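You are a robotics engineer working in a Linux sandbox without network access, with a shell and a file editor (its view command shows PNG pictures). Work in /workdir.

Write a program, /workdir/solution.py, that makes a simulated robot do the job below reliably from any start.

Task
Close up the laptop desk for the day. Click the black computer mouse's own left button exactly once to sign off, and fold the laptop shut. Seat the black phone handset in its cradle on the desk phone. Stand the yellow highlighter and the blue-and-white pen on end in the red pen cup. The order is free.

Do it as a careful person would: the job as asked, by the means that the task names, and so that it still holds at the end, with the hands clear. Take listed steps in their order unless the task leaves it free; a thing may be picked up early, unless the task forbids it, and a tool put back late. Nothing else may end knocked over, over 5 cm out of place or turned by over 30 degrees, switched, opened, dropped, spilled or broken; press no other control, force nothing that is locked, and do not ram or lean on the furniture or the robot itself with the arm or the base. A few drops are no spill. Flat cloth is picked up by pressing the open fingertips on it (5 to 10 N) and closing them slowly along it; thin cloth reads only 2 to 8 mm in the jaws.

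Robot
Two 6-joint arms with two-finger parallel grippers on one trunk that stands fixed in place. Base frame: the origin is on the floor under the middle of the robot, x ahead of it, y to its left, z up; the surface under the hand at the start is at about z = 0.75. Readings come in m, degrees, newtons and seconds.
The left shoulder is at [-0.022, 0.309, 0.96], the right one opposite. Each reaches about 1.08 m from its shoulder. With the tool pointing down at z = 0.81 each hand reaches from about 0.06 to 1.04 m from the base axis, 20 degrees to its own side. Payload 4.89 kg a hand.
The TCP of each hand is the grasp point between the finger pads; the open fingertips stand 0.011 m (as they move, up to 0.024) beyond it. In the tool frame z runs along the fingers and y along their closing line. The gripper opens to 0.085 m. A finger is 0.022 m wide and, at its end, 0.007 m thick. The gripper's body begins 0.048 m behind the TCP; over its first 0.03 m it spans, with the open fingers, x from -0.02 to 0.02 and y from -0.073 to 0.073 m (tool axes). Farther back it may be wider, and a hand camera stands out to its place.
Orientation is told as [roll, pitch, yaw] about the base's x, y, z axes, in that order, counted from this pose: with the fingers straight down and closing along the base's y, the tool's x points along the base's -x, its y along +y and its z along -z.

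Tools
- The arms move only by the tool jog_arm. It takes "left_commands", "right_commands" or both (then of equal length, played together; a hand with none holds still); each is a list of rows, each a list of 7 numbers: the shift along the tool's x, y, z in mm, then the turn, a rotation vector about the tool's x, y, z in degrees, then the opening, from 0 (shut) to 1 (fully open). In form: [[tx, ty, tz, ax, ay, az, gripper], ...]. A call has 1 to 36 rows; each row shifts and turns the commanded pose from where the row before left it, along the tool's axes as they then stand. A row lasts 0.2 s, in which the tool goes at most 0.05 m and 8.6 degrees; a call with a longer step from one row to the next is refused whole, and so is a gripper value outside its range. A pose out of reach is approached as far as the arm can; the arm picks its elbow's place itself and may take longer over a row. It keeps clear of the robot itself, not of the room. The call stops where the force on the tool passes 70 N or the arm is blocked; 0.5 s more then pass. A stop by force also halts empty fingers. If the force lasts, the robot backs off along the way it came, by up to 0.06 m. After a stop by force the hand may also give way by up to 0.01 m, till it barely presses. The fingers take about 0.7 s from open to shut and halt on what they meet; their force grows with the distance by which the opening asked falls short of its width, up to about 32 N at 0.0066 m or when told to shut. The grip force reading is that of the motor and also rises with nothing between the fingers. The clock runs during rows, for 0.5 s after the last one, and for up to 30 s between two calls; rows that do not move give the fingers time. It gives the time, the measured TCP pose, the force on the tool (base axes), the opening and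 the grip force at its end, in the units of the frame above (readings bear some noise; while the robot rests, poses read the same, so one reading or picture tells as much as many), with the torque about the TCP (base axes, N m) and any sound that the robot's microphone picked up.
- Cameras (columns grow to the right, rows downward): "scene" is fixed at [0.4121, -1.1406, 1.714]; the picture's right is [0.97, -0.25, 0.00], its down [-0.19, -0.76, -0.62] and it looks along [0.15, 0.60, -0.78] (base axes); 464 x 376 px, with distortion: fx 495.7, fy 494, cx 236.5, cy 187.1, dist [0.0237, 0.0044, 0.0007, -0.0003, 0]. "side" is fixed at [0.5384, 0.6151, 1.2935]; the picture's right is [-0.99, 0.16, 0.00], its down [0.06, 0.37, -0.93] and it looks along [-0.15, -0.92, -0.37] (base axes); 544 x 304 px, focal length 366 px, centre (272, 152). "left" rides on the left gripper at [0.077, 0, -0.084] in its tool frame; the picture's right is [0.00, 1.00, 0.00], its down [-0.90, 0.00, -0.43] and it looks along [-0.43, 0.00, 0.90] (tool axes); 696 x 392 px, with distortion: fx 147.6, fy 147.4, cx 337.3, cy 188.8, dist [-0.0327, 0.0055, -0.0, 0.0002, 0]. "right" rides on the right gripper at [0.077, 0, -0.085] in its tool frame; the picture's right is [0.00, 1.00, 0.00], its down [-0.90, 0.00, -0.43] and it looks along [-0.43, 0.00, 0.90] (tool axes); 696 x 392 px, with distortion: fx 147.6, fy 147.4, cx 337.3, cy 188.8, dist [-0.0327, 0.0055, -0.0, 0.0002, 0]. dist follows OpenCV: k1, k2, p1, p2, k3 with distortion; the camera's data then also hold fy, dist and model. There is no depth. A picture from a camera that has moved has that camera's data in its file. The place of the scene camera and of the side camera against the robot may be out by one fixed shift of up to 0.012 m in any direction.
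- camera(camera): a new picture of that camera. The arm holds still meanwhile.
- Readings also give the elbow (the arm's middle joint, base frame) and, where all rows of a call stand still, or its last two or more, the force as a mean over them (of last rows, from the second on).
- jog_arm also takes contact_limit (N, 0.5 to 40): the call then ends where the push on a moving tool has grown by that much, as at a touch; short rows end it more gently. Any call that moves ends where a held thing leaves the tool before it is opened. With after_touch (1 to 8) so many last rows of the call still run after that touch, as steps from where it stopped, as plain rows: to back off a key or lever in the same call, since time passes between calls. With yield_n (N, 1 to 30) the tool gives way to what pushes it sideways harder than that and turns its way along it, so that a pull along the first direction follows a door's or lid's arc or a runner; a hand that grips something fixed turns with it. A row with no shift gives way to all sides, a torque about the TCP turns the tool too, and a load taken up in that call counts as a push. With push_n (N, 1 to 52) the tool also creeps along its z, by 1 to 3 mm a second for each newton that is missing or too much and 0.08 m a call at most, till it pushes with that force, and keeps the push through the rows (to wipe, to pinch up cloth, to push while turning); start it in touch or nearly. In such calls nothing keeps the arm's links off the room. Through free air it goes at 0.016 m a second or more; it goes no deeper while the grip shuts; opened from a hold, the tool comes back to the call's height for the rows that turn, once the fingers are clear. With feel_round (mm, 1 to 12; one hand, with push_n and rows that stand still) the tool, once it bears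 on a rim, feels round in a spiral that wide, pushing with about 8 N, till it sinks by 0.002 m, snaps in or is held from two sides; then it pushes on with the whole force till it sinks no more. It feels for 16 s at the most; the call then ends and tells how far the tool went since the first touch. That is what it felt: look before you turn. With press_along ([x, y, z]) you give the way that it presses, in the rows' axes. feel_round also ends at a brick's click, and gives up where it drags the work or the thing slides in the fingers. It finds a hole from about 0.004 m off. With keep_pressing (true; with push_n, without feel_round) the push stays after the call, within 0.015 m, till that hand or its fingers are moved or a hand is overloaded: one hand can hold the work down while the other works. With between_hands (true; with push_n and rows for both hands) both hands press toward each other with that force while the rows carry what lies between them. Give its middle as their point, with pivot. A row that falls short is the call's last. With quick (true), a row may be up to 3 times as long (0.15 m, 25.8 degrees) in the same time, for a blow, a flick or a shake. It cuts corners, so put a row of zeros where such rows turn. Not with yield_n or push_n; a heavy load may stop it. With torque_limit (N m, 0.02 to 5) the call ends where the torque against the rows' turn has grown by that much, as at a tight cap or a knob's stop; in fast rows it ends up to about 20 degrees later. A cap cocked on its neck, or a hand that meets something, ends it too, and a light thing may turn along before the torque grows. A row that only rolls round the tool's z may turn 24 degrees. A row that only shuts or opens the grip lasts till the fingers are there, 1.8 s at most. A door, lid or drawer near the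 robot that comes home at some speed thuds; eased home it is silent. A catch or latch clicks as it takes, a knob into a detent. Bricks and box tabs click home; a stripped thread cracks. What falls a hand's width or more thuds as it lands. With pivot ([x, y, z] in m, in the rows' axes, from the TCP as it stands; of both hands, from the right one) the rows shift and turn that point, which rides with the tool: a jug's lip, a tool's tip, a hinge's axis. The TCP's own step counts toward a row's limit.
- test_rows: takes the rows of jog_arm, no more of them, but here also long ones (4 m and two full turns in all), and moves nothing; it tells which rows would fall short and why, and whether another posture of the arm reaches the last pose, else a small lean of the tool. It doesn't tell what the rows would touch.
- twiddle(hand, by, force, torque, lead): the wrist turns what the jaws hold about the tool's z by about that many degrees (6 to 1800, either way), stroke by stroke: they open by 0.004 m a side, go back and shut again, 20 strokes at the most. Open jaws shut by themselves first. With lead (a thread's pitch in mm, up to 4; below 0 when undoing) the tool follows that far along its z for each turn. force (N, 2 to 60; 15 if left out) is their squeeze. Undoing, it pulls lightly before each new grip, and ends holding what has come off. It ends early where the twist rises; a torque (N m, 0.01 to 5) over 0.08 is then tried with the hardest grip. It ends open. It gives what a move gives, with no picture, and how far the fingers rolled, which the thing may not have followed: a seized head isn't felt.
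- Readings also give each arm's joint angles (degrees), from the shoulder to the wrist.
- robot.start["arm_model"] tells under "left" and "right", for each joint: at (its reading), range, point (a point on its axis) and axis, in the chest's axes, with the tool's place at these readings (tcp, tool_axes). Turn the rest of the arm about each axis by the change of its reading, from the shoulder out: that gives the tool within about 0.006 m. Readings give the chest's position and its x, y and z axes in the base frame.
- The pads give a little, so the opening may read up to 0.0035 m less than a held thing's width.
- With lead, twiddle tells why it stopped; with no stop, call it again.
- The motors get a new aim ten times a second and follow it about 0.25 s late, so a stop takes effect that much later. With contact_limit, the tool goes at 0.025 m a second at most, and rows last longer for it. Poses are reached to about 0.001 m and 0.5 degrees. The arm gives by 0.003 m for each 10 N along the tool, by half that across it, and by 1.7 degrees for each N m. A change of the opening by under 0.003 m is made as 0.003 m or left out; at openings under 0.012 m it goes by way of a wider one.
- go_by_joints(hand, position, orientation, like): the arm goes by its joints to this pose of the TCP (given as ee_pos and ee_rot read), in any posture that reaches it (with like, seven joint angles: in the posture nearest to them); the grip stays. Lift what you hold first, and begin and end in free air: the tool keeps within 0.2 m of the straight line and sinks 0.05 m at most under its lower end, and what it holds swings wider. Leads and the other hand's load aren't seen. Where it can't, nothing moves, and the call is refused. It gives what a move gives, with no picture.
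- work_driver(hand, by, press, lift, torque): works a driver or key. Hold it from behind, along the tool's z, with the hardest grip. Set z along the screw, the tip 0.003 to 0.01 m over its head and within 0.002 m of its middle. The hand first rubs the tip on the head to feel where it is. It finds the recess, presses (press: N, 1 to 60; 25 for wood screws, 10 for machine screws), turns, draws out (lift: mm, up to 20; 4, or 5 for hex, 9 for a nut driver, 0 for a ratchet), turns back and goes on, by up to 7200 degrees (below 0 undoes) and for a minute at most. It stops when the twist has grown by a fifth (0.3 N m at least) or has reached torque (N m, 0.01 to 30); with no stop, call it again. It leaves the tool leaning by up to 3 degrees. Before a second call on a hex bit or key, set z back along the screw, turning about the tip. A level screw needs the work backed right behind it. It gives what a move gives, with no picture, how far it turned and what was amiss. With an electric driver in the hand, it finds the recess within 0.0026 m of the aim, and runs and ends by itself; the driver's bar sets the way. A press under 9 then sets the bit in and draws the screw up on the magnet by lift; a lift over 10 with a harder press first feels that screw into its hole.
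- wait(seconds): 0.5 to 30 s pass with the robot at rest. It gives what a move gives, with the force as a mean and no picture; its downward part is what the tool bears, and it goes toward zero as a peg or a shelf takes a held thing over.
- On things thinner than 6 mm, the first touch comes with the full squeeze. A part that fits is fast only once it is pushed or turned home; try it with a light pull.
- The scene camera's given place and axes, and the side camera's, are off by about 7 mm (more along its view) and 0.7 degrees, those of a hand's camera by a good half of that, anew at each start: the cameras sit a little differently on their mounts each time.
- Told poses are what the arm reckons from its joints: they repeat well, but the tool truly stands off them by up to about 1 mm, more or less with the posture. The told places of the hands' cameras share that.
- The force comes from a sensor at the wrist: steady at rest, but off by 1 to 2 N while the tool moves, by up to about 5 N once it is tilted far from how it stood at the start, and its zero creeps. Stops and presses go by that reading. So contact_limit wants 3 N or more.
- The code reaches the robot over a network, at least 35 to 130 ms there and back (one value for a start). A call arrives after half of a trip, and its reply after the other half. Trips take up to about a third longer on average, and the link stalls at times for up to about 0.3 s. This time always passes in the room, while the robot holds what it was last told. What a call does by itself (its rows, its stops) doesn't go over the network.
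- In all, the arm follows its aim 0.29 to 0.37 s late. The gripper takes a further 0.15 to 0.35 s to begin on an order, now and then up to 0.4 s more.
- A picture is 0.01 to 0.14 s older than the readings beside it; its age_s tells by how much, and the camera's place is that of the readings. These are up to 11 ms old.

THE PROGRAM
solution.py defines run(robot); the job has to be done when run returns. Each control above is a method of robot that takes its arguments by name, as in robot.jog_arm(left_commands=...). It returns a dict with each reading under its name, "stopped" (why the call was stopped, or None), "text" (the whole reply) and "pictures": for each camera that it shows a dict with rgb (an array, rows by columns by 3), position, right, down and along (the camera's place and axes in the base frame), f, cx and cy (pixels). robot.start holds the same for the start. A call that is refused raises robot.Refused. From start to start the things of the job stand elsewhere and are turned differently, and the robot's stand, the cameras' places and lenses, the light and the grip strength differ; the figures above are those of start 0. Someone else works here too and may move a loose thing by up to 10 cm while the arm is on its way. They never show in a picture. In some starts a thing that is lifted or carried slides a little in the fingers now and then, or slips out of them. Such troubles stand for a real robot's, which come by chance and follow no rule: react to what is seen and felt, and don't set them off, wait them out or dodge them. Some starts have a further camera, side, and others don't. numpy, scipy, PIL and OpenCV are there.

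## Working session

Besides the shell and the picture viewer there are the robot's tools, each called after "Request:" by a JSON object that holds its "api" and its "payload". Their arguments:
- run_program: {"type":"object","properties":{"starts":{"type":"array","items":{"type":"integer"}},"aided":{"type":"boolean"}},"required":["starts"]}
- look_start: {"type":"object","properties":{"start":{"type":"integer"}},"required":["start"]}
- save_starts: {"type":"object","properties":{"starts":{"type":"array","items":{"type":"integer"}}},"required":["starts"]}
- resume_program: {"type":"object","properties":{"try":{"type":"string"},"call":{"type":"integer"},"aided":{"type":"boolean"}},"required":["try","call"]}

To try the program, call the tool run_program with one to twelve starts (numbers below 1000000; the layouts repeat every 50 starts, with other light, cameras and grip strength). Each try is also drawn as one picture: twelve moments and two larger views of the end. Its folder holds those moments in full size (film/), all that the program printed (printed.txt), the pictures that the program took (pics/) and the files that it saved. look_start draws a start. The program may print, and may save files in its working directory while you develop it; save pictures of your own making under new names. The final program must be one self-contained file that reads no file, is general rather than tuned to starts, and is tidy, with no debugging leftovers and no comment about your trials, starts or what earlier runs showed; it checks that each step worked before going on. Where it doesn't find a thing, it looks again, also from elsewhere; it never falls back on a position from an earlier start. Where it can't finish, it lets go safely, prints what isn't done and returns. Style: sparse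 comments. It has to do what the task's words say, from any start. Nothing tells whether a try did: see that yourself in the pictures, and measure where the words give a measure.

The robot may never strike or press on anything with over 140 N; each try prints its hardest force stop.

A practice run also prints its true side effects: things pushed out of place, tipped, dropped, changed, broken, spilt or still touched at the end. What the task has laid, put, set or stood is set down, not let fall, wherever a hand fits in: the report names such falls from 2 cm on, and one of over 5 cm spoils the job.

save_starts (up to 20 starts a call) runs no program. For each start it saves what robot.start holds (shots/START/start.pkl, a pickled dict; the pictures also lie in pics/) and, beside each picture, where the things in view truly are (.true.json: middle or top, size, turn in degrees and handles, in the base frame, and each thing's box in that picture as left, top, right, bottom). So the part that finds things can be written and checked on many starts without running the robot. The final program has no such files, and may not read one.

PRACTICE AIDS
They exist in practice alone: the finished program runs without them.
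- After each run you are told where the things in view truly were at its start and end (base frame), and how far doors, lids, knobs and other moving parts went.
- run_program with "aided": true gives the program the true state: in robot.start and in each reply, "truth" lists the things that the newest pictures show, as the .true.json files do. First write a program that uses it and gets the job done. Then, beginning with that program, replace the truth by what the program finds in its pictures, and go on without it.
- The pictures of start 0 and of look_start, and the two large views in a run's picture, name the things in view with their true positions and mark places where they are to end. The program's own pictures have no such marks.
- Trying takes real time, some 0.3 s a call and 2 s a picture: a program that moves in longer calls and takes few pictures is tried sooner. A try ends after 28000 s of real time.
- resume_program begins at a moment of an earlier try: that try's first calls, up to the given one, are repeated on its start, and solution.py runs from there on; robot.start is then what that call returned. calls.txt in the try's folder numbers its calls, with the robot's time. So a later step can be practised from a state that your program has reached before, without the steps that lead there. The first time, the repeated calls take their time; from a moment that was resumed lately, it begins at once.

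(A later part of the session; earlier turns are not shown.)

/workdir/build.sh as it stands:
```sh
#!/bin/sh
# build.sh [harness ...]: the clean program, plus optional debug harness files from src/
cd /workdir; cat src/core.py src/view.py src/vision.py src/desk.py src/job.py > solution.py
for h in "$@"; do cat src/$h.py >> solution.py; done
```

```bash
cd /workdir && cat src/core.py src/view.py src/vision.py
```

```text
"""Closes up the laptop desk with the right arm: mouse click, laptop lid, handset, highlighter and pen."""
from collections import Counter, namedtuple
from functools import partial
from itertools import combinations, islice, product

import cv2
import numpy as np
from scipy.ndimage import maximum_filter
from scipy.optimize import least_squares
from scipy.spatial.transform import Rotation

X, Y, UP = np.eye(3)
DESK = 0.75
norm = np.linalg.norm


class Setback(Exception):
    """A step did not work and may be tried again."""


# ---------------------------------------------------------------- poses

def turn(axis, degrees):
    return Rotation.from_rotvec(np.radians(degrees) * np.asarray(axis, float)).as_matrix()


def level(degrees):
    return turn(UP, degrees)[:, 0]


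def bearing(v):
    return np.degrees(np.arctan2(v[1], v[0]))


def pose(R=np.eye(3), p=(0, 0, 0)):
    T = np.eye(4)
    T[:3, :3], T[:3, 3] = R, p
    return T


def placed(x, y, z, yaw):
    return pose(turn(UP, yaw), (x, y, z))


def shifted(T, v):
    T = T.copy()
    T[..., :3, 3] += v
    return T


def apply(T, points):
    return np.asarray(points) @ T[:3, :3].T + T[:3, 3]


def pointing(heading, tilt=0, roll=0):
    """Tool axes with the fingers tilted from straight down toward the heading."""
    return turn(UP, heading) @ turn(Y, 180 - tilt) @ turn(UP, roll)


def line(A, B, step=0.02, swing=4.0):
    spin = Rotation.from_matrix(A[:3, :3].T @ B[:3, :3]).as_rotvec()
    n = int(np.ceil(max(norm(B[:3, 3] - A[:3, 3]) / step, np.degrees(norm(spin)) / swing, 1)))
    s = np.linspace(0, 1, n + 1)[:, None]
    path = shifted(np.repeat(A[None], n + 1, 0), s * (B[:3, 3] - A[:3, 3]))
    path[:, :3, :3] = A[:3, :3] @ Rotation.from_rotvec(s * spin).as_matrix()
    return path


def sweep(A, B, bulge, long_way):
    """From A to B, turning about the vertical by the short or the long way, and bowed out by bulge."""
    q = Rotation.from_matrix(B[:3, :3] @ A[:3, :3].T).as_quat(canonical=True)
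    yaw = 2 * np.arctan2(q[2], q[3])
    lean = Rotation.from_matrix(turn(UP, -np.degrees(yaw)) @ B[:3, :3] @ A[:3, :3].T).as_rotvec()
    yaw -= long_way * np.copysign(2 * np.pi, yaw)
    way = B[:3, 3] - A[:3, 3]
    n = int(np.ceil(max((norm(way) + np.pi * norm(bulge)) / 0.02, np.degrees(np.hypot(yaw, norm(lean))) / 4, 1)))
    s = np.linspace(0, 1, n + 1)[:, None]
    path = shifted(np.repeat(A[None], n + 1, 0), s * way + np.sin(np.pi * s) * bulge)
    path[:, :3, :3] = (Rotation.from_rotvec(s * yaw * UP) * Rotation.from_rotvec(s * lean)).as_matrix() @ A[:3, :3]
    return path


# ---------------------------------------------------------------- shapes

class Box:
    def __init__(self, frame, low, high):
        low, high = np.array(low, float), np.array(high, float)
        self.inverse = np.linalg.inv(frame @ pose(p=(low + high) / 2))
        self.half = (high - low) / 2

    def distance(self, points):
        d = abs(apply(self.inverse, points)) - self.half
        return norm(np.maximum(d, 0), axis=-1) + np.minimum(d.max(-1), 0)


class Cup:
    FLOOR, RIM, FOOT_RADIUS, RIM_RADIUS = DESK + 0.007, DESK + 0.105, 0.030, 0.0417

    def __init__(self, xy, hollow=False):
        self.xy, self.hollow = np.array(xy[:2]), hollow

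    @classmethod
    def radius(cls, z):
        return np.interp(z, (DESK, cls.RIM), (cls.FOOT_RADIUS, cls.RIM_RADIUS))

    def distance(self, points):
        out = norm(points[..., :2] - self.xy, axis=-1) - self.radius(points[..., 2])
        out = abs(out) if self.hollow else np.maximum(out, 0)
        return np.hypot(out, np.maximum(points[..., 2] - self.RIM, 0)) - 0.0015


def balls(T, half, radius):
    """Spheres that fill a box."""
    ticks = [np.linspace(radius - h, h - radius, int(np.ceil(max(h - radius, 0) / radius)) + 1) for h in half]
    centres = apply(T, list(product(*ticks)))
    return np.c_[centres, np.full(len(centres), radius)]


# ---------------------------------------------------------------- the arm

FULL_WIDTH, NO_LOAD = 0.085, np.zeros((0, 4))
UPPER_ARM, FOREARM, ARM_OFFSET, WRIST, HAND = 0.425, 0.392, 0.134, 0.1, 0.242
GIVE = 0.00025  # metres per newton
JOINT_LOW = np.array([-150, -80, 8, -55, 15, -172])
JOINT_HIGH = np.array([150, 100, 160, 262, 165, 172])


def fingertip(width):
    """How far the fingertips stand beyond the TCP."""
    return np.sqrt(0.0575 ** 2 - (width / 2 - 0.0055) ** 2) - 0.033


def hand_balls(width):
    a, e = width / 2, fingertip(width)
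    knuckle = 0.8 * (1 - width / FULL_WIDTH) - 0.12
    crank = np.array([0.0306 + 0.0317 * np.cos(knuckle), -0.0835 + 0.0317 * np.sin(knuckle)])
    outer, inner = np.array([a + 0.0257, e - 0.051]), np.array([a + 0.0077, e - 0.0445])
    side = [(x, a + 0.0035, e - d, 0.0037) for x in (-0.0078, 0.0078) for d in (0.003, 0.012, 0.021, 0.030)]
    side += [(x, *(inner + s * (outer - inner)), 0.007) for x in (-0.007, 0.007) for s in (0, 0.5, 1)]
    side += [(x, *(outer + s * (crank - outer)), 0.009) for x in (-0.006, 0.006) for s in (0.35, 0.7, 1)]
    side += [(x, *(inner + s * ((0.013, -0.078) - inner)), 0.007) for x in (-0.013, 0.013) for s in (0, 0.35, 0.7)]
    side += [(0, 0.018, -0.085, 0.027), (-0.04, 0.007, -0.092, 0.016), (-0.04, 0.007, -0.11, 0.016)]
    middle = [(0, 0, z, 0.041) for z in (-0.115, -0.14, -0.165)] + [(0, 0, z, 0.046) for z in (-0.195, -0.225, -0.255)]
    middle += [(0.083, 0, -0.099, 0.026), (0.055, 0, -0.11, 0.014)]
    return np.vstack([side, np.array(side) * (1, -1, 1, 1), middle])


def solve_joints(T, base):
    """Joint angles and link spheres of the elbow-up posture for a batch of tool poses."""
    z = T[:, :3, 2]
    w = T[:, :3, 3] - HAND * z - base
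    pan = np.arctan2(w[:, 1], w[:, 0]) - np.arcsin(ARM_OFFSET / np.maximum(norm(w[:, :2], axis=1), ARM_OFFSET))
    ahead = np.stack([np.cos(pan), np.sin(pan), 0 * pan], 1)
    left = np.cross(UP, ahead)
    pitch = np.arctan2(-(z * ahead).sum(1), -z[:, 2])
    link = np.cos(pitch)[:, None] * ahead - np.sin(pitch)[:, None] * UP
    end = w - WRIST * link - ARM_OFFSET * left
    bend = np.arccos(np.clip(((end ** 2).sum(1) - UPPER_ARM ** 2 - FOREARM ** 2) / (2 * UPPER_ARM * FOREARM), -1, 1))
    lift = np.arctan2((end * ahead).sum(1), end[:, 2]) - np.arctan2(FOREARM * np.sin(bend),
                                                                    UPPER_ARM + FOREARM * np.cos(bend))
    roll = np.arctan2((T[:, :3, 1] * link).sum(1), -(T[:, :3, 0] * link).sum(1))
    yaw = np.arccos(np.clip((z * left).sum(1), -1, 1))
    q = np.degrees(np.stack([pan, lift, bend, lift + bend - pitch, yaw, roll], 1))
    q[:, 3] = (q[:, 3] + 76) % 360 - 76
    elbow = UPPER_ARM * (np.sin(lift)[:, None] * ahead + np.cos(lift)[:, None] * UP)
    parts = [(elbow * s + 0.138 * left, 0.06) for s in np.linspace(0, 1, 8)]
    parts += [(elbow + s * left, 0.065) for s in (0.07, 0)]
    parts += [(elbow + (end - elbow) * s + 0.007 * left, 0.05 - 0.01 * s) for s in np.linspace(0.12, 0.88, 7)]
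    parts += [(end + s * left, 0.041) for s in (-0.02, 0.01, 0.045)]
    parts += [(w - s * link + t * left, 0.044) for s, t in ((0.1, -0.05), (0.1, -0.015), (0.1, 0.02), (0.05, 0), (-0.015, 0))]
    return q, np.stack([c for c, _ in parts], 1) + base, np.array([r for _, r in parts])


class Arm:
    """The right arm, with the obstacles that it has to keep clear of."""

    def __init__(self, robot):
        self.robot, self.reply = robot, robot.start
        self.base = np.add(robot.start["chest position"], robot.start["arm_model"]["right"]["point"][0])
        self.opening, self.clicks = FULL_WIDTH, 0
        self.load, self.load_width = NO_LOAD, 0
        self.obstacles = {
            "stand": [Box(pose(), (-0.3, -0.65, 0), (0.2, 0.65, 0.8)), Box(pose(), (-0.2, -0.06, 0), (0.04, 0.06, 2))],
            "desk": [Box(pose(), (-1, -2, 0), (2, 2, DESK))]}

    @property
    def pose(self):
        return self.pose_of("right")

    @property
    def force(self):
        return np.array(self.reply["right_ft_force"])

    @property
    def width(self):
        return self.reply["right_width"]

    def pose_of(self, hand):
        R = Rotation.from_euler("xyz", self.reply[hand + "_ee_rot"], degrees=True).as_matrix()
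        return pose(R @ pointing(0), self.reply[hand + "_ee_pos"])

    def clearance(self, T, opening=None, load=None, ignore=(), extra=()):
        """Free room at each tool pose; being 5 degrees from a joint's limit counts as 1 cm."""
        T = np.asarray(T)
        hand = np.vstack([hand_balls(self.opening if opening is None else opening),
                          self.load if load is None else load])
        q, links, link_radii = solve_joints(T, self.base)
        room = 0.002 * np.minimum(q - JOINT_LOW, JOINT_HIGH - q).min(1)
        ok = room > 0
        centres = np.concatenate([hand[:, :3] @ T[ok, :3, :3].transpose(0, 2, 1) + T[ok, None, :3, 3], links[ok]], 1)
        radii = np.r_[hand[:, 3], link_radii]
        shapes = [s for name, group in self.obstacles.items() if name not in ignore for s in group] + list(extra)
        for shape in shapes:
            room[ok] = np.minimum(room[ok], (shape.distance(centres) - radii).min(1))
        low = np.nonzero(hand[:, 2] > -0.17)[0]
        own = np.concatenate([links[ok, :19], np.broadcast_to(self.base - 0.08 * UP, (ok.sum(), 1, 3))], 1)
        gaps = norm(centres[:, low, None] - own[:, None], axis=3) - hand[low, 3, None] - np.r_[link_radii[:19], 0.09]
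        room[ok] = np.minimum(room[ok], gaps.min((1, 2), initial=1) - 0.005)
        return room

    def path_clearance(self, path, **options):
        if len(path) > 1 and abs(np.diff(solve_joints(path, self.base)[0], axis=0)).max() > 25:
            return -1
        return self.clearance(path, **options).min()

    def swing(self, start, goals):
        """The largest joint move from the start to each goal."""
        q = solve_joints(np.array([start, *goals]), self.base)[0]
        return abs(q[1:] - q[0]).max(1)

    def route(self, goal, start=None, **options):
        """The lowest clear path to the goal, or None."""
        start = self.pose if start is None else start
        ends = self.clearance([start, goal], **options)
        if ends[1] < 0.002:
            return None
        best, best_room = None, min(0.006, ends.min() - 0.001)
        low = min(start[2, 3], goal[2, 3])
        ways = [(rise, bulge) for rise in (0, 0.04, 0.08, 0.13, 0.19, 0.26)
                for bulge in [0 * X] + [r * level(a) for r in (0.06, 0.13) for a in range(0, 360, 60)]]
        for rise, bulge in sorted(ways, key=lambda way: way[0] + 0.6 * norm(way[1])):
            A, B = (shifted(T, max(low + rise - T[2, 3], 0) * UP) for T in (start, goal))
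            for long_way in (False, True):
                path = np.concatenate([line(start, A)[:-1], sweep(A, B, bulge, long_way), line(B, goal)[1:]])
                room = self.path_clearance(path, **options)
                if room >= min(0.018, ends.min() - 0.001):
                    return path
                if room > best_room:
                    best, best_room = path, room
        return best

    def jog(self, rows, hand="right", **options):
        """Plays rows of shifts and turns; false if a call was stopped."""
        grip = self.opening / FULL_WIDTH if hand == "right" else 1
        rows = [[float(v) for v in (*row, grip)] for row in rows]
        for i in range(0, len(rows), 36):
            self.reply = self.robot.jog_arm(**{hand + "_commands": rows[i:i + 36]}, **options)
            self.clicks += str(self.reply.get("heard")).count("click")
            if len(self.load) and (self.width < self.load_width - 0.004 or "left the tool" in str(self.reply["stopped"])):
                self.load = NO_LOAD
                raise Setback("it slipped out of the fingers")
            if self.reply["stopped"]:
                return False
        return True

    def follow(self, path, hand="right", **options):
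        steps = np.linalg.inv(path[:-1]) @ path[1:]
        spins = Rotation.from_matrix(steps[:, :3, :3]).as_rotvec(degrees=True)
        return self.jog(np.c_[1000 * steps[:, :3, 3], spins], hand, **options)

    def move(self, goal, step=0.02, **options):
        return self.follow(line(self.pose, goal, step), **options)

    def reach(self, goal, margin=0):
        """Goes to the goal by a clear path; false if there is none."""
        path = self.route(goal) if self.clearance([goal])[0] > margin else None
        if path is None:
            return False
        if not self.follow(path[np.r_[0:len(path) - 1:2, -1]]) or norm(self.pose[:3, 3] - goal[:3, 3]) > 0.01:
            raise Setback("the arm was held up on its way")
        return True

    def travel(self, goal):
        if not self.reach(goal):
            raise Setback("there is no clear way")

    def settle(self, goal):
        for _ in range(3):
            if norm(self.pose[:3, 3] - goal[:3, 3]) > 0.0008:
                self.move(goal)

    def lower(self, depth, limit, step=0.001):
        """Goes down till a touch; true if there was one."""
        return not self.move(shifted(self.pose, -depth * UP), step, contact_limit=limit)

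    def rise(self, height):
        self.move(shifted(self.pose, height * UP))

    def ease(self, gap=0):
        """Takes the push off what the tool bears on, and rises by gap."""
        self.rise(gap + GIVE * max(self.force[2], 0))

    def open_if_empty(self):
        if not len(self.load):
            self.opening = FULL_WIDTH

    def grip(self, opening):
        self.opening = min(opening, FULL_WIDTH)
        self.jog([[0] * 6])


# ---------------------------------------------------------------- pictures

def hand_parts(width):
    """Convex pieces that cover the gripper, in the tool's frame."""
    a, e = width / 2, fingertip(width)
    finger = [(0.011, a, e), (0.011, a + 0.008, e), (0.011, a + 0.013, e - 0.04), (0.011, a, e - 0.04)]
    links = [(0.013, a, e - 0.04), (0.013, a + 0.033, e - 0.05), (0.02, 0.005, -0.08), (0.013, 0.072, -0.084)]
    body = [(0.027, 0.028, -0.061), (0.027, -0.028, -0.061), (0.04, 0.04, -0.11), (0.04, -0.04, -0.11)]
    return [np.vstack([part * (x, y, 1) for x in (1, -1)]) for part in np.array([finger, links, body]) for y in (1, -1)]


class View:
    """A picture of the hand's camera, split into layers that read NaN where the gripper is in the way."""

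    def __init__(self, picture, tool, width, mount):
        axes = np.transpose([picture["right"], picture["down"], picture["along"]])
        self.told = pose(Rotation.from_matrix(axes).as_matrix(), picture["position"])
        self.tool, self.mount = tool, mount
        self.focal = np.array([picture["f"], picture.get("fy", picture["f"])])
        self.centre = np.array([picture["cx"], picture["cy"]])
        self.lens = picture.get("dist", np.zeros(5))
        rgb = picture["rgb"].astype(np.float32)
        self.shape = rgb.shape[:2]
        hidden = np.zeros(self.shape, np.uint8)
        for part in hand_parts(width):
            cv2.fillConvexPoly(hidden, cv2.convexHull(np.int32(self.project(apply(tool, part)))), 1)
        hidden = cv2.dilate(hidden, np.ones((5, 5))) > 0
        grey = rgb.mean(2)
        plain = ~hidden & (np.ptp(rgb, axis=2) < 0.2 * grey)
        rgb /= np.median(rgb[plain & (grey >= np.percentile(grey[plain], 80))], axis=0)
        rgb[hidden] = np.nan
        (r, g, b), light = rgb.transpose(2, 0, 1), rgb.mean(2)
        self.layers = {"log": np.log(light + 0.05), "dark": (0.78 - np.sqrt(light)) / 0.16, "pale": (light - 0.1) / 0.15,
                       "red": ((r - np.maximum(g, b)) / (r + 0.2) - 0.05) / 0.15,
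                       "yellow": ((np.minimum(r, g) - b) / (g + 0.3) - 0.08) / 0.15,
                       "blue": ((b - np.maximum(r, g)) / (b + 0.2) - 0.04) / 0.12}

    @property
    def camera(self):
        return self.told @ self.mount

    @property
    def origin(self):
        return self.camera[:3, 3]

    def ideal(self, points):
        local = apply(np.linalg.inv(self.camera), points)
        return local[..., :2] / np.maximum(local[..., 2:], 1e-4)

    def project(self, points):
        xy = self.ideal(points)
        square = np.minimum((xy ** 2).sum(-1, keepdims=True), 12)
        k1, k2, p1, p2, k3 = self.lens
        scale = 1 + square * (k1 + square * (k2 + square * k3)) + 2 * (xy @ (p2, p1))[..., None]
        return np.clip((xy * scale + square * (p2, p1)) * self.focal + self.centre, -4000, 4000)

    def read(self, layer, pixels):
        grid = np.float32(pixels).reshape(-1, pixels.shape[-2], 2)
        return cv2.remap(self.layers[layer], grid, None, cv2.INTER_LINEAR, borderValue=np.nan).reshape(pixels.shape[:-1])

    def sample(self, layer, points):
        return self.read(layer, self.project(points))

    def covered(self, points, margin):
        """The pixels behind a convex body, grown or shrunk by a margin."""
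        mask = np.zeros(self.shape, np.uint8)
        if abs(self.ideal(points)).max() < 20:
            cv2.fillPoly(mask, [np.int32(self.project(contour(points, self.ideal, 200)[0]) + 0.5)], 1)
        return (cv2.dilate if margin > 0 else cv2.erode)(mask, np.ones((2 * abs(margin) + 1,) * 2)) > 0


class Grid:
    """A level sheet of points."""

    def __init__(self, low, high, step):
        self.low, self.step = np.array(low), step
        self.xy = np.stack(np.meshgrid(*(np.arange(a, b, step) for a, b in zip(low, high))), -1)

    def at(self, z):
        return np.dstack([self.xy, np.full(self.xy.shape[:2], z)])

    def point(self, cell, z):
        return np.r_[self.low + self.step * np.asarray(cell), z]


def matches(views):
    """Spots on the desk that two views share, each as placed by either view."""
    grid, z = Grid((0.15, -0.95), (1.05, 0.25), 0.002), DESK + 0.015
    sheets = []
    for view in views:
        sheet = view.sample("log", grid.at(z))
        seen = np.isfinite(sheet) & (norm(grid.xy - view.origin[:2], axis=2) < 1.5 * (view.origin[2] - z))
        sheet = cv2.GaussianBlur(np.nan_to_num(sheet), (0, 0), 0.8)
        sheet = np.uint8(np.clip(128 + 110 * (sheet - cv2.GaussianBlur(sheet, (0, 0), 6)), 0, 255))
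        sheets.append((sheet, cv2.erode(np.uint8(seen), np.ones((17, 17)))))
    for i, j in combinations(range(len(views)), 2):
        (A, seen_a), (B, seen_b) = sheets[i], sheets[j]
        a = cv2.goodFeaturesToTrack(A, 120, 0.08, 6, mask=seen_a & seen_b, blockSize=7)
        if a is None:
            continue
        b = cv2.calcOpticalFlowPyrLK(A, B, a, None, winSize=(15, 15), maxLevel=2)[0]
        back = cv2.calcOpticalFlowPyrLK(B, A, b, None, winSize=(15, 15), maxLevel=2)[0]
        for p, q, r in zip(a[:, 0], b[:, 0], back[:, 0]):
            if norm(p - r) < 0.3 and norm(p - q) < 10:
                patches = cv2.getRectSubPix(A, (13, 13), p), cv2.getRectSubPix(B, (13, 13), q)
                if cv2.matchTemplate(*patches, cv2.TM_CCOEFF_NORMED)[0, 0] > 0.85:
                    yield (views[i].told, views[j].told), (apply(np.linalg.inv(views[i].camera), grid.point(p, z)),
                                                           apply(np.linalg.inv(views[j].camera), grid.point(q, z)))


def nudge(x):
    """A pose from a shift in mm and a turn in degrees."""
    return pose(Rotation.from_rotvec(x[3:], degrees=True).as_matrix(), np.divide(x[:3], 1000))


def find_mount(views):
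    """How the camera sits on the hand: the offset at which the rays to shared spots meet."""
    pairs = list(matches(views))
    if len(pairs) < 20:
        return np.eye(4)
    told, rays = (np.array(column) for column in zip(*pairs))
    rays /= norm(rays, axis=2, keepdims=True)

    def misses(x):
        cameras = told @ nudge(x)
        u, v = np.einsum("nkij,nkj->kni", cameras[..., :3, :3], rays)
        base = cameras[:, 1, :3, 3] - cameras[:, 0, :3, 3]
        gap = (np.cross(u, v) * base).sum(1) / np.hypot(norm(np.cross(base, u), axis=1), norm(np.cross(base, v), axis=1))
        return np.r_[gap / 0.0014, x[:3] / 4, x[3:] / 0.4]

    rough = least_squares(misses, np.zeros(6), loss="soft_l1", f_scale=3).x
    return nudge(least_squares(misses, rough, loss="cauchy").x)


# ---------------------------------------------------------------- finding things

SHIFT_X, SHIFT_Y, SHIFT_Z, TIP_X, TIP_Y, SPIN = np.eye(6)
ON_DESK = np.array([SHIFT_X, SHIFT_Y, SPIN])


def block(low, high, radius=0):
    """Points that span a box with rounded edges."""
    core = np.array(list(product(*zip(np.add(low, radius), np.subtract(high, radius)))), float)
    out = np.array([d / norm(d) for d in product((-1, 0, 1), repeat=3) if any(d)])
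    return (core[:, None] + radius * out).reshape(-1, 3) if radius else core


def rings(*sections):
    """Level ellipses, each given as height, half length and half width."""
    return np.array([level(a) * (rx, ry, 0) + z * UP for z, rx, ry in sections for a in range(0, 360, 15)])


def contour(points, flatten, count):
    """Even steps round the outline of a convex body, and the outward normals in the flattened picture."""
    ring = points[cv2.convexHull(np.float32(flatten(points)), returnPoints=False)[:, 0]]
    ring = np.vstack([ring, ring[:1]])
    run = np.r_[0, np.cumsum(norm(np.diff(flatten(ring), axis=0), axis=1))]
    ticks = (np.arange(count) + 0.5 + np.array([[0], [-0.1], [0.1]])) * run[-1] / count
    spots, before, after = np.stack([np.interp(ticks, run, column) for column in ring.T], -1)
    tangent = flatten(after) - flatten(before)
    return spots, tangent[:, ::-1] * (1, -1) / np.maximum(norm(tangent, axis=1, keepdims=True), 1e-9)


def evidence(inner, outer):
    """Positive where an outline parts a thing from its ground, negative where the thing is missing."""
    return np.clip(inner - outer, -1, 1) - np.clip(1 - inner, 0, 1)


def each_layer(parts):
    """A part is a convex body and the layers that it shows in."""
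    return [(points, layer) for points, *layers in parts for layer in layers]


def top_view(views, layer, grid, low, high):
    """A layer between two heights as seen from above; a dark thing has to be dark in every view."""
    levels = [grid.at(DESK + z) for z in np.linspace(low, high, 3 + int((high - low) / 0.04))[1:-1]]
    values = np.array([view.sample(layer, points) for view, points in product(views, levels)])
    if layer in ("dark", "off mat"):
        return np.fmin.reduce(values)
    weights = np.isfinite(values) / np.array([norm(points - view.origin, axis=2) ** 4 for view, points in product(views, levels)])
    total = weights.sum(0)
    return np.float32((weights * np.nan_to_num(values)).sum(0) / np.where(total > 0, total, np.nan))


def peaks(scores, size):
    cells = np.argwhere(scores == maximum_filter(scores, size))
    return cells[np.argsort(-scores[tuple(cells.T)])]


def search(views, parts, grid, yaws):
    """Places of a thing on the desk, likeliest first, judged by its outline as seen from above."""
    total = np.zeros((len(yaws), *grid.xy.shape[:2]), np.float32)
    for points, layer in each_layer(parts):
        pad = int(norm(points[:, :2], axis=1).max() / grid.step) + 4
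        sheet = np.pad(top_view(views, layer, grid, points[:, 2].min(), points[:, 2].max()), pad, constant_values=np.nan)
        shifts = np.lib.stride_tricks.sliding_window_view(sheet, total.shape[1:])
        inset = min(1.5, np.ptp(points[:, :2], axis=0).min() / grid.step / 2)
        for score, yaw in zip(total, yaws):
            spots, normals = contour(points @ turn(UP, yaw).T, lambda p: p[:, :2], 24)
            inner, outer = (np.rint(spots[:, :2] / grid.step + d * normals).astype(int) + pad for d in (-inset, 2))
            score += np.nan_to_num(evidence(shifts[inner[:, 1], inner[:, 0]], shifts[outer[:, 1], outer[:, 0]])).mean(0)
    for k, row, column in peaks(total, (5, 7, 7)):
        yield placed(*grid.xy[row, column], DESK, yaws[k])


def search_post(views, grid):
    """Places of a tall, slim and dark thing, likeliest first, judged by the stripe that it makes in each view."""
    total = 0
    for view, z in product(views, (0.02, 0.055, 0.09, 0.125)):
        middle = grid.at(DESK + z)
        across = np.cross(middle - view.origin, UP)
        across *= 0.032 / (norm(across, axis=2, keepdims=True) + 1e-9)
        inner, left, right = (view.sample("dark", middle + side * across) for side in (0, 1, -1))
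        total += np.nan_to_num(evidence(inner, np.fmax(left, right)))
    for (row, column), yaw in product(peaks(cv2.GaussianBlur(total, (0, 0), 1), 7), range(0, 180, 45)):
        yield placed(*grid.xy[row, column], DESK, yaw)


def profiles(views, parts, T, ticks):
    """What each view shows across the outline of each part, at these distances in pixels."""
    for view, (points, layer) in product(views, each_layer(parts)):
        points = apply(T, points)
        if abs(view.ideal(points)).max() < 6:
            size = norm(np.ptp(view.project(points), axis=0))
            spots, normals = contour(points, view.project, int(np.clip(size, 8, 120)))
            values = view.read(layer, view.project(spots)[:, None] + ticks[:, None] * normals[:, None])
            seen = np.isfinite(values[:, abs(ticks) < 2]).all(1)
            if seen.any():
                yield view, spots[seen], normals[seen], values[seen]


def support(views, parts, T):
    """How well the pictures bear out a pose, from -0.3 to 1; a part that no view shows counts as 0."""
    scores = []
    for part in parts:
        found = [evidence(*values.T) for *_, values in profiles(views, [part], T, np.array([-1.5, 1.5]))]
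        scores.append(sum(max(e.sum(), -0.3 * len(e)) for e in found) / (sum(map(len, found)) + 3))
    return np.mean(scores)


def fit(views, parts, T, moves=ON_DESK, reaches=(3, 2, 1.2, 0.7, 0.4)):
    """Moves a thing, in its own frame, till its outlines lie on the edges in the pictures."""
    steps = np.array(list(product((0, -0.33, 0.33, -0.67, 0.67, -1, 1), repeat=len(moves))))
    for reach in reaches:
        middle = int(12 * reach) + 8
        trials = [T @ nudge(move) @ np.linalg.inv(T) for move in moves]
        rates, gains = [], []
        for view, spots, normals, values in profiles(views, parts, T, np.arange(-middle - 4, middle + 5) / 4):
            shifts = view.project(np.array([apply(trial, spots) for trial in trials])) - view.project(spots)
            rates.append((shifts * normals).sum(2).T)
            slope = np.nan_to_num((values[:, :-8] - values[:, 8:]) * np.clip(values[:, :-8], 0, 1))
            gains.append(slope / np.maximum(abs(slope).max(1, keepdims=True), 1))
        if not rates:
            break
        rates, gains = np.vstack(rates), np.vstack(gains)
        tries = reach * steps @ np.linalg.inv(np.linalg.cholesky(rates.T @ rates / len(rates) + 0.01 * np.eye(len(moves))))
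        cells = np.clip(np.rint(4 * tries @ rates.T).astype(int) + middle, 0, 2 * middle)
        T = T @ nudge(tries[gains[np.arange(len(gains)), cells].sum(1).argmax()] @ moves)
    return T
```

```bash
cd /workdir && cat src/debug.py; cat tools/mockrun.py; cat tools/brief.py
```

```text
# ======== debug harness (not part of the program)
import pickle, sys as _sys
np.set_printoptions(precision=1, suppress=True, linewidth=200)
LOG = open('log.txt', 'a', buffering=1); TRUTH = {}; _print = print; STATE = {'n': 0, 'time': 0}
def log(*a): LOG.write('%5.0f ' % STATE['time'] + ' '.join(map(str, a)) + '\n')
def print(*a): log('>>>', *a); _print(*a)
def true_frame(name):
    T = TRUTH
    try:
        if name == 'cup': return placed(*T['pen cup']['centre'][:2], DESK, 0)
        if name == 'mouse': t = T['computer mouse']; return placed(*t['centre'][:2], DESK, t['yaw'] + 90)
        if name == 'mat': t = T['mouse mat']; return placed(*t['centre'][:2], DESK, t['yaw'] + 90)
        if name == 'laptop': t = T['laptop lid']; return placed(t['pivot'][0] - .109, t['centre'][1], DESK, 0)
        if name == 'phone': t = T['phone cradle']; return placed(*t['top'][:2], DESK, t['yaw'] + 90)
        if name == 'handset': t = T['phone handset']; return placed(*t['centre'][:2], DESK, t['yaw'] + 90)
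        if name == 'highlighter': t = T[name]; return placed(*(np.array(t['centre']) - .004 * level(t['yaw'] + 180))[:2], DESK, t['yaw'] + 180)
        if name == 'pen': t = T[name]; return placed(*t['centre'][:2], DESK, t['yaw'] - 90)
    except KeyError: return None
def error(name, F):
    G = true_frame(name)
    if G is None: return F[:2, 3].round(3).tolist(), round(bearing(F[:3, 0]))
    sym = {'cup': 1, 'mouse': 180, 'handset': 180, 'mat': 180}.get(name, 360); D = np.linalg.inv(G) @ F
    return np.r_[D[:2, 3] * 1000, (bearing(D[:3, 0]) + sym / 2) % sym - sym / 2]
def after(cls, name, hook):
    f = getattr(cls, name)
    def g(s, *a, **k):
        r = f(s, *a, **k); hook(s, r, *a, **k); return r
    setattr(cls, name, g)
def callers():
    f, out = _sys._getframe(1), []
    while f:
        if f.f_code.co_name in ('tour', 'confirm', 'glimpse', 'in_cup', 'in_cradle', 'pen_in_hand'): out.append(f.f_code.co_name)
        if f.f_code.co_name in ('find', 'confirm', 'in_cup'): out.append((f.f_locals.get('thing') or f.f_locals.get('stick')).name)
        f = f.f_back
    return ' '.join(out)
_init = Job.__init__
def init(s, robot):
    _init(s, robot); s.arm.job = s
    def take(r):
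        STATE['time'] = r.get('time', STATE['time'])
        for t in r.get('truth') or []:
            o = TRUTH.get(t['name']); c = lambda t: np.array(t.get('centre', t.get('top')))
            mine = s.held and t['name'].endswith(s.held.name)
            if o is not None and norm(c(o) - c(t)) > 0.0025 and t['name'] != 'laptop lid' and not mine and 'cap' not in t['name'] and ' key' not in t['name']:
                log('  moved', t['name'], c(o).tolist(), '->', c(t).tolist(), o.get('yaw'), t.get('yaw'), t.get('tilt'), 'tcp', r.get('right_ee_pos'))
            TRUTH[t['name']] = t
    def held(r):
        t = TRUTH.get({'handset': 'phone handset'}.get(s.held.name, s.held.name)) if s.held else None
        if not t: return ''
        R = Rotation.from_euler('xyz', r['right_ee_rot'], degrees=True).as_matrix() @ pointing(0)
        out = 'in hand %s tilt %s' % ((np.subtract(t['centre'], r['right_ee_pos']) @ R) * 1000, t['tilt'])
        P = true_frame('phone')
        if s.held is HANDSET and P is not None and norm(np.subtract(t['centre'], P[:3, 3])[:2]) < .08:
            out += ' | uvz %s yaw %s q %s' % (apply(np.linalg.inv(P), t['centre']) * 1000 - (0, 0, 87), (t['yaw'] + 140 + 90) % 180 - 90, r['right_joint angles'][3])
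        return out
    take(robot.start)
    jog, camera = robot.jog_arm, robot.camera
    def jog_arm(**a):
        r = jog(**a); take(r)
        if r['stopped'] and ('contact_limit' not in a or 'left the' in r['stopped']): log('  STOP', r['stopped'][:80], r.get('right_ee_pos'))
        if 'contact_limit' in a: log('   feel', a['contact_limit'], ('touch' if 'changed by as much' in r['stopped'] else r['stopped'][:90]) if r['stopped'] else 'free', r['right_ee_pos'], r['right_ft_force'], r['right_width'], held(r))
        elif s.held is HANDSET and len(s.arm.load): log('     carry', r['right_ee_pos'], held(r))
        if r.get('heard'): log('  HEARD', r['heard'])
        return r
    def cam(**a):
        r = camera(**a); take(r); p = dict(r['pictures']['right']); p.pop('rgb'); STATE['n'] += 1
        p.update(tool=_sys._getframe(2).f_locals.get('tool'), pose=s.arm.pose, width=s.arm.width, truth=dict(TRUTH), tag=callers(), mount=s.desk.mount)
        pickle.dump(p, open('%02d_%s.pkl' % (STATE['n'], p['tag'].replace(' ', '_')), 'wb'))
        return r
    robot.jog_arm, robot.camera = jog_arm, cam
Job.__init__ = init
after(Desk, 'sightings', lambda s, r, th, views, near=None: log(' see', th.name, 'pic', STATE['n'], len(views), 'views look', [l is r[0].look for l in th.looks].index(True), 'margin %.2f/%.2f' % (r[0].margin, r[1].margin if len(r) > 1 else -9), error(th.name, r[0].frame)))
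after(Desk, 'note', lambda s, r, th, *a: th is LAPTOP and log(' lid', s.lid_angle, TRUTH.get('laptop lid', {}).get('now')))
after(Desk, 'in_cup', lambda s, r, st: log(' in_cup', st.name, r, 'pic', STATE['n'], TRUTH.get(st.name, {}).get('tilt')))
after(Desk, 'in_cradle', lambda s, r: log(' in_cradle', r, 'pic', STATE['n'], {k: TRUTH.get('phone handset', {}).get(k) for k in ('centre', 'tilt')}))
after(Job, 'pick', lambda s, r, st, T, g: log(' picked', st.name, 'width', r.width, 'axis tilt %.0f' % np.degrees(np.arccos(min(1, abs(r.tool[2, 2])))), (r.tool[:3, 3] - g.tool[:3, 3]) * 1000))
after(Desk, 'pen_in_hand', lambda s, r, tool: log(' pen_in_hand pic', STATE['n'], 'was', np.linalg.inv(tool)[:3, 3] * 1000, 'now', np.linalg.inv(r)[:3, 3] * 1000, 'true', apply(np.linalg.inv(s.arm.pose), TRUTH['pen']['centre']) * 1000, 'tip moved %.0f' % (1000 * norm(apply(np.linalg.inv(r), -.07 * UP) - apply(np.linalg.inv(tool), -.07 * UP)))))
"""plans the whole job kinematically with the true places: mockrun.py N.. (N>=100: random cup/handset)"""
import sys,os,time; sys.path.insert(0,'/workdir/tools'); sys.path.insert(0,'/workdir'); os.chdir('/workdir')
from mock import *; import solution as S
from solution import *
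def true_frames(n):
    T=full(n%40); F={}
    t=T['phone cradle']; F[PHONE]=placed(*t['top'][:2],DESK,t['yaw']+90); d=np.r_[F[PHONE][:2,3]-(.839,-.854),0]
    for th,(x,y,a) in {LAPTOP:(.784,-.56,0),MAT:(.38,-.56,0),MOUSE:(.39,-.6,30),HIGHLIGHTER:None or (0,0,0),PEN:(0,0,0)}.items(): F[th]=placed(x+d[0],y+d[1],DESK,a)
    t=T['highlighter']; F[HIGHLIGHTER]=placed(*(np.array(t['centre'])-.004*level(t['yaw']+180))[:2],DESK,t['yaw']+180)
    t=T['pen']; F[PEN]=placed(*t['centre'][:2],DESK,t['yaw']-90)
    t=T['phone handset']; F[HANDSET]=placed(*t['centre'][:2],DESK,t['yaw']+90); F[CUP]=placed(*T['pen cup']['centre'][:2],DESK,0)
    look={k:k.looks[0] for k in F}
    if n>=100:
        rng=np.random.default_rng(n); mode=n//100
        def ok(th,Tn,lk):
            obs=furniture(F[PHONE])+[s for k in F if k is not th for s in k.solids(F[k]@look[k].rest)]
            P=apply(Tn,np.vstack([p[0] for p in lk.parts]))
            if th is not CUP: P=np.vstack([P,(P+P.mean(0))/2,[P.mean(0)]])
            return min(s.distance(P).min() for s in obs)>.012 and P[:,0].min()>.24+d[0]
        def shake(th,r,lk=None,spin=180):
            for _ in range(500):
                Tn=shifted(F[th]@placed(0,0,0,rng.uniform(-spin,spin)),r*np.sqrt(rng.uniform(.1,1))*level(rng.uniform(0,360)))
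                if ok(th,Tn,lk or look[th]): F[th]=Tn; look[th]=lk or look[th]; return
        if mode==1: shake(HANDSET,.04); shake(CUP,.04)
        if mode==2: shake(HANDSET,.1); shake(CUP,.1); shake(HIGHLIGHTER,.1,spin=30); shake(PEN,.1,spin=30); shake(MOUSE,.1,spin=30)
        if mode==4:
            s=rng.uniform(.2,.9); F[HANDSET]=shifted(F[HANDSET],s*(F[PHONE]-F[HANDSET])[:3,3]); keep=F[HANDSET]; shake(HANDSET,.1,HANDSET.looks[1+(n%4==0)])
            if F[HANDSET] is keep: shake(HANDSET,.2,HANDSET.looks[1])
            for st in (HIGHLIGHTER,PEN): F[st]=shifted(F[st],rng.uniform(.2,.9)*(F[CUP]-F[st])[:3,3]); shake(st,.13)
        if mode==3: shake(HANDSET,.1,HANDSET.looks[1+(n%4==0)]); shake(HIGHLIGHTER,.05); shake(PEN,.05)
    return F,look
def run_one(n):
    m=Mock(n%40); m.Refused=KeyboardInterrupt; F,look=true_frames(n); log=[]; state={'lid':75,'cup':set(),'cradle':False}
    J=Job(m); D=J.desk; A=J.arm
    D.look=lambda:None; S.find_mount=lambda v:np.eye(4); D.confirm=lambda t:None; D.glimpse=lambda t:D[t]
    D.sightings=lambda th,views,near=None:[Sighting(.3,F[th],look[th])]
    S.support=lambda v,p,T:-abs(np.degrees(np.arctan2(T[0,2],T[2,2]))-state['lid'])
    def survey():
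        D.tour()
        for th in (PHONE,LAPTOP,MAT,MOUSE,CUP,HANDSET,HIGHLIGHTER,PEN): D.note(th,D.sightings(th,0)[0],0)
    D.survey=survey
    def in_cup(st):
        if HIGHLIGHTER in state['cup']:
            u=state['hl']; D.cup_holds={HIGHLIGHTER:(placed(.003,0,.044,n*37),np.array([.009,.012,.044])) if n%2 else (placed(*(u*.016)[:2],.044,bearing(u)),np.array([.016,.012,.044]))}
        D.find(CUP); return st in state['cup']
    D.in_cup=in_cup
    def in_cradle(): D.close_views(apply(F[PHONE],(0,0,.09)),[(-20,50,.27)]); return state['cradle']
    D.in_cradle=in_cradle
    def expect(st,T):
        Desk.expect(D,st,T); _,F[st],look[st]=D.seen[st]
    D.expect=expect
    def lower(depth,limit,step=.001):
        A.move(shifted(A.pose,-{.012:.0065,.03:.02,.015:.015,.017:.015}.get(depth,0)*UP)); return True
    A.lower=lower
    def grip(o):
        A.opening=min(o,.085); A.jog([[0]*6])
        if o==0: A.reply['right_width']=m.r['right_width']=A.load_width
    A.grip=grip
    j=m.jog_arm
    def jog(**k):
        w=m.r['right_width']; r=j(**k)
        if k.get('after_touch'): r=dict(r,heard='click')
        if k.get('contact_limit')==40 and state['lid']: state['lid']=0; log.append('lid y%.2f t%.0f x%.0f'%(A.pose[1,3]-F[LAPTOP][1,3],np.degrees(np.arccos(-A.pose[2,2])),np.sign(A.pose[2,0])))
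        if J.held and len(A.load): r['right_width']=m.r['right_width']=w
        return r
    m.jog_arm=jog
    def wrap(name,after):
        f=getattr(J,name)
        def g(*a): r=f(*a); after(r,*a); return r
        setattr(J,name,g)
    wrap('pick',lambda r,st,T,g:state.update(g=r))
    wrap('set_down',lambda r,p:(state.update(put=p@np.linalg.inv(state['g'].tool)),log.append('PUT %s'%state['put'][:2,3].round(2))))
    wrap('lower_into_cradle',lambda r,g:(state.update(cradle=True),log.append('hs tilt %.0f sc %.3f'%(np.degrees(np.arccos(min(1,-g.tool[2,2]))),J.cradle_way(g)[0]))))
    wrap('hover_over_cup',lambda r,st,g:(state['cup'].add(st),state.setdefault('hl',level(bearing((r[0]@np.linalg.inv(g.tool))[:3,2]))),log.append('%s t%.0f d%.0f'%(st.name[:3],np.degrees(np.arcsin(abs(g.tool[2,2]))),r[1]*1000)+' tool%.0f'%np.degrees(np.arccos(-r[0][2,2])))))
    S.print=lambda *a:'first' in str(a) or log.append(' '.join(map(str,a))); S.ATTEMPTS=3
    t=time.time(); w=[F[k][:2,3].round(2).tolist()+[round(bearing(F[k][:3,0]))] for k in (HANDSET,HIGHLIGHTER,PEN)]; J.run(); print(n,w if 'Not' in log[-1] else '','rows',m.rows,'cpu %.0f'%(time.time()-t),'|',' | '.join(log),flush=True)
    return F
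if __name__=='__main__':
    for a in sys.argv[1:]:
        for n in (range(int(a.split('-')[0]),int(a.split('-')[1])+1) if '-' in a else [int(a)]): run_one(n)
"""brief.py RUNGLOB: the noteworthy lines of each log"""
import sys,glob,re
for f in sorted(glob.glob(f'/workdir/runs/{sys.argv[1]}*/log.txt')):
    print('==',f.split('/')[-2])
    for l in open(f):
        l=l.rstrip(); m=re.search(r'see (\w+) pic (\d+) (\d) views look (\d) margin (\S+)/(\S+) \[(.*)\]',l)
        if m:
            try: e=[abs(float(x)) for x in m[7].split()]
            except ValueError: continue
            mg,o=float(m[5]),float(m[6]); tour=int(m[3])>=5
            if mg<-.12 and m[1] in('pen','highlighter') and not tour and max(e[:2])>20: continue
            if (mg<.06 or mg<o+.1 or max(e[:2])>(6 if tour else 4) or e[2]>(8 if tour else 4)): print(l[:120])
        elif re.search('>>>|STOP|thud',l) or ('moved' in l and not re.search('moved (phone handset|highlighter|pen) ',l)) or 'in_cradle False' in l: print(l[:170])
        elif 'feel 4 touch' in l and 'uvz' in l and '[-3' not in l.split('uvz')[1][:5] and '[-2' not in l.split('uvz')[1][:5]: print(l[:190])
```

```bash
cd /workdir && sed -i 's/D.confirm=lambda t:None; D.glimpse=lambda t:D\[t\]/D.confirm=lambda t:None; D.glimpse=lambda t:D[t]; D.pen_in_hand=lambda tool:(log.append("chk"),tool)[1]/' tools/mockrun.py && ./build.sh && (OMP_NUM_THREADS=1 timeout 550 python3 tools/mockrun.py 0-19 > v/m1.txt 2>&1 & OMP_NUM_THREADS=1 timeout 550 python3 tools/mockrun.py 20-39 > v/m2.txt 2>&1; wait; cat v/m1.txt v/m2.txt | cut -c1-170)
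```

```text
0  rows 755 cpu 8 | hs tilt 20 sc 0.012 | lid y0.00 t50 x-1 | hig t60 d0 tool16 | pen t40 d0 tool44 | chk | All done.
1  rows 749 cpu 7 | hs tilt 20 sc 0.012 | lid y0.00 t50 x-1 | hig t60 d0 tool16 | pen t40 d0 tool44 | chk | All done.
2  rows 743 cpu 8 | hs tilt 20 sc 0.012 | lid y0.00 t50 x-1 | hig t60 d0 tool16 | pen t30 d0 tool54 | chk | All done.
3  rows 757 cpu 8 | hs tilt 20 sc 0.012 | lid y0.00 t50 x-1 | hig t60 d0 tool16 | pen t40 d0 tool44 | chk | All done.
4  rows 757 cpu 8 | hs tilt 20 sc 0.012 | lid y0.00 t50 x-1 | hig t60 d0 tool16 | pen t40 d0 tool44 | chk | All done.
5  rows 746 cpu 8 | hs tilt 20 sc 0.012 | lid y0.00 t50 x-1 | hig t60 d0 tool16 | pen t40 d0 tool44 | chk | All done.
6  rows 746 cpu 8 | hs tilt 20 sc 0.012 | lid y0.00 t50 x-1 | hig t60 d0 tool16 | pen t40 d0 tool44 | chk | All done.
7  rows 762 cpu 8 | hs tilt 20 sc 0.012 | lid y0.00 t50 x-1 | hig t60 d0 tool16 | pen t40 d0 tool46 | chk | All done.
8  rows 760 cpu 8 | hs tilt 20 sc 0.012 | lid y0.00 t50 x-1 | hig t60 d0 tool16 | pen t40 d0 tool44 | chk | All done.
9  rows 743 cpu 8 | hs tilt 20 sc 0.012 | lid y0.00 t50 x-1 | hig t60 d0 tool16 | pen t40 d0 tool44 | chk | All done.
10  rows 770 cpu 7 | hs tilt 20 sc 0.012 | lid y0.00 t50 x-1 | hig t60 d0 tool16 | pen t40 d0 tool46 | chk | All done.
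11  rows 754 cpu 8 | hs tilt 20 sc 0.012 | lid y0.00 t50 x-1 | hig t60 d0 tool16 | pen t40 d0 tool44 | chk | All done.
12  rows 772 cpu 8 | hs tilt 20 sc 0.012 | lid y0.00 t50 x-1 | hig t60 d0 tool16 | pen t40 d0 tool44 | chk | All done.
13  rows 745 cpu 9 | hs tilt 20 sc 0.012 | lid y0.00 t50 x-1 | hig t60 d0 tool16 | pen t40 d0 tool44 | chk | All done.
14  rows 757 cpu 10 | hs tilt 20 sc 0.012 | lid y0.00 t50 x-1 | hig t60 d0 tool16 | pen t40 d0 tool44 | chk | All done.
15  rows 740 cpu 8 | hs tilt 20 sc 0.012 | lid y0.00 t50 x-1 | hig t60 d0 tool16 | pen t40 d0 tool44 | chk | All done.
16  rows 759 cpu 8 | hs tilt 22 sc 0.009 | lid y0.00 t50 x-1 | hig t60 d0 tool16 | pen t40 d0 tool44 | chk | All done.
17  rows 765 cpu 8 | hs tilt 20 sc 0.012 | lid y0.00 t50 x-1 | hig t60 d0 tool16 | pen t20 d0 tool64 | chk | All done.
18  rows 750 cpu 8 | hs tilt 20 sc 0.012 | lid y0.00 t50 x-1 | hig t60 d0 tool16 | pen t40 d0 tool44 | chk | All done.
19  rows 758 cpu 9 | hs tilt 20 sc 0.012 | lid y0.00 t50 x-1 | hig t60 d0 tool16 | pen t40 d0 tool44 | chk | All done.
20  rows 742 cpu 8 | hs tilt 20 sc 0.012 | lid y0.00 t50 x-1 | hig t60 d0 tool16 | pen t20 d0 tool64 | chk | All done.
21  rows 754 cpu 10 | hs tilt 20 sc 0.012 | lid y0.00 t50 x-1 | hig t60 d0 tool16 | pen t40 d0 tool46 | chk | All done.
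22  rows 746 cpu 8 | hs tilt 20 sc 0.012 | lid y0.00 t50 x-1 | hig t60 d0 tool16 | pen t40 d0 tool44 | chk | All done.
23  rows 764 cpu 8 | hs tilt 20 sc 0.012 | lid y0.00 t50 x-1 | hig t60 d0 tool16 | pen t40 d0 tool44 | chk | All done.
24  rows 769 cpu 8 | hs tilt 20 sc 0.012 | lid y0.00 t50 x-1 | hig t60 d0 tool16 | pen t40 d0 tool44 | chk | All done.
25  rows 762 cpu 8 | hs tilt 20 sc 0.012 | lid y0.00 t50 x-1 | hig t60 d0 tool16 | pen t40 d0 tool44 | chk | All done.
26  rows 766 cpu 8 | hs tilt 20 sc 0.012 | lid y0.00 t50 x-1 | hig t60 d0 tool16 | pen t40 d0 tool44 | chk | All done.
27  rows 752 cpu 8 | hs tilt 20 sc 0.012 | lid y0.00 t50 x-1 | hig t60 d0 tool16 | pen t40 d0 tool44 | chk | All done.
28  rows 729 cpu 7 | hs tilt 20 sc 0.012 | lid y0.00 t50 x-1 | hig t60 d0 tool16 | pen t40 d0 tool44 | chk | All done.
29  rows 761 cpu 10 | hs tilt 20 sc 0.012 | lid y0.00 t50 x-1 | hig t60 d0 tool16 | pen t40 d0 tool44 | chk | All done.
30  rows 745 cpu 11 | hs tilt 20 sc 0.012 | lid y0.00 t50 x-1 | hig t60 d0 tool16 | pen t40 d0 tool44 | chk | All done.
31  rows 753 cpu 8 | hs tilt 20 sc 0.012 | lid y0.00 t50 x-1 | hig t60 d0 tool16 | pen t40 d0 tool46 | chk | All done.
32  rows 752 cpu 8 | hs tilt 20 sc 0.012 | lid y0.00 t50 x-1 | hig t60 d0 tool16 | pen t40 d0 tool44 | chk | All done.
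33  rows 749 cpu 9 | hs tilt 20 sc 0.012 | lid y0.00 t50 x-1 | hig t60 d0 tool16 | pen t40 d0 tool44 | chk | All done.
34  rows 749 cpu 8 | hs tilt 20 sc 0.012 | lid y0.00 t50 x-1 | hig t60 d0 tool16 | pen t40 d0 tool44 | chk | All done.
35  rows 748 cpu 8 | hs tilt 20 sc 0.012 | lid y0.00 t50 x-1 | hig t60 d0 tool16 | pen t40 d0 tool44 | chk | All done.
36  rows 753 cpu 10 | hs tilt 24 sc 0.005 | lid y0.00 t50 x-1 | hig t60 d0 tool16 | pen t40 d0 tool44 | chk | All done.
37  rows 762 cpu 8 | hs tilt 20 sc 0.012 | lid y0.00 t50 x-1 | hig t60 d0 tool16 | pen t40 d0 tool44 | chk | All done.
38  rows 750 cpu 8 | hs tilt 20 sc 0.012 | lid y0.00 t50 x-1 | hig t60 d0 tool16 | pen t40 d0 tool44 | chk | All done.
39  rows 750 cpu 8 | hs tilt 20 sc 0.012 | lid y0.00 t50 x-1 | hig t60 d0 tool16 | pen t40 d0 tool46 | chk | All done.
```

```bash
cd /workdir && ./build.sh debug && cp -r src old/src_ctx7
```

```text
(no output)
```

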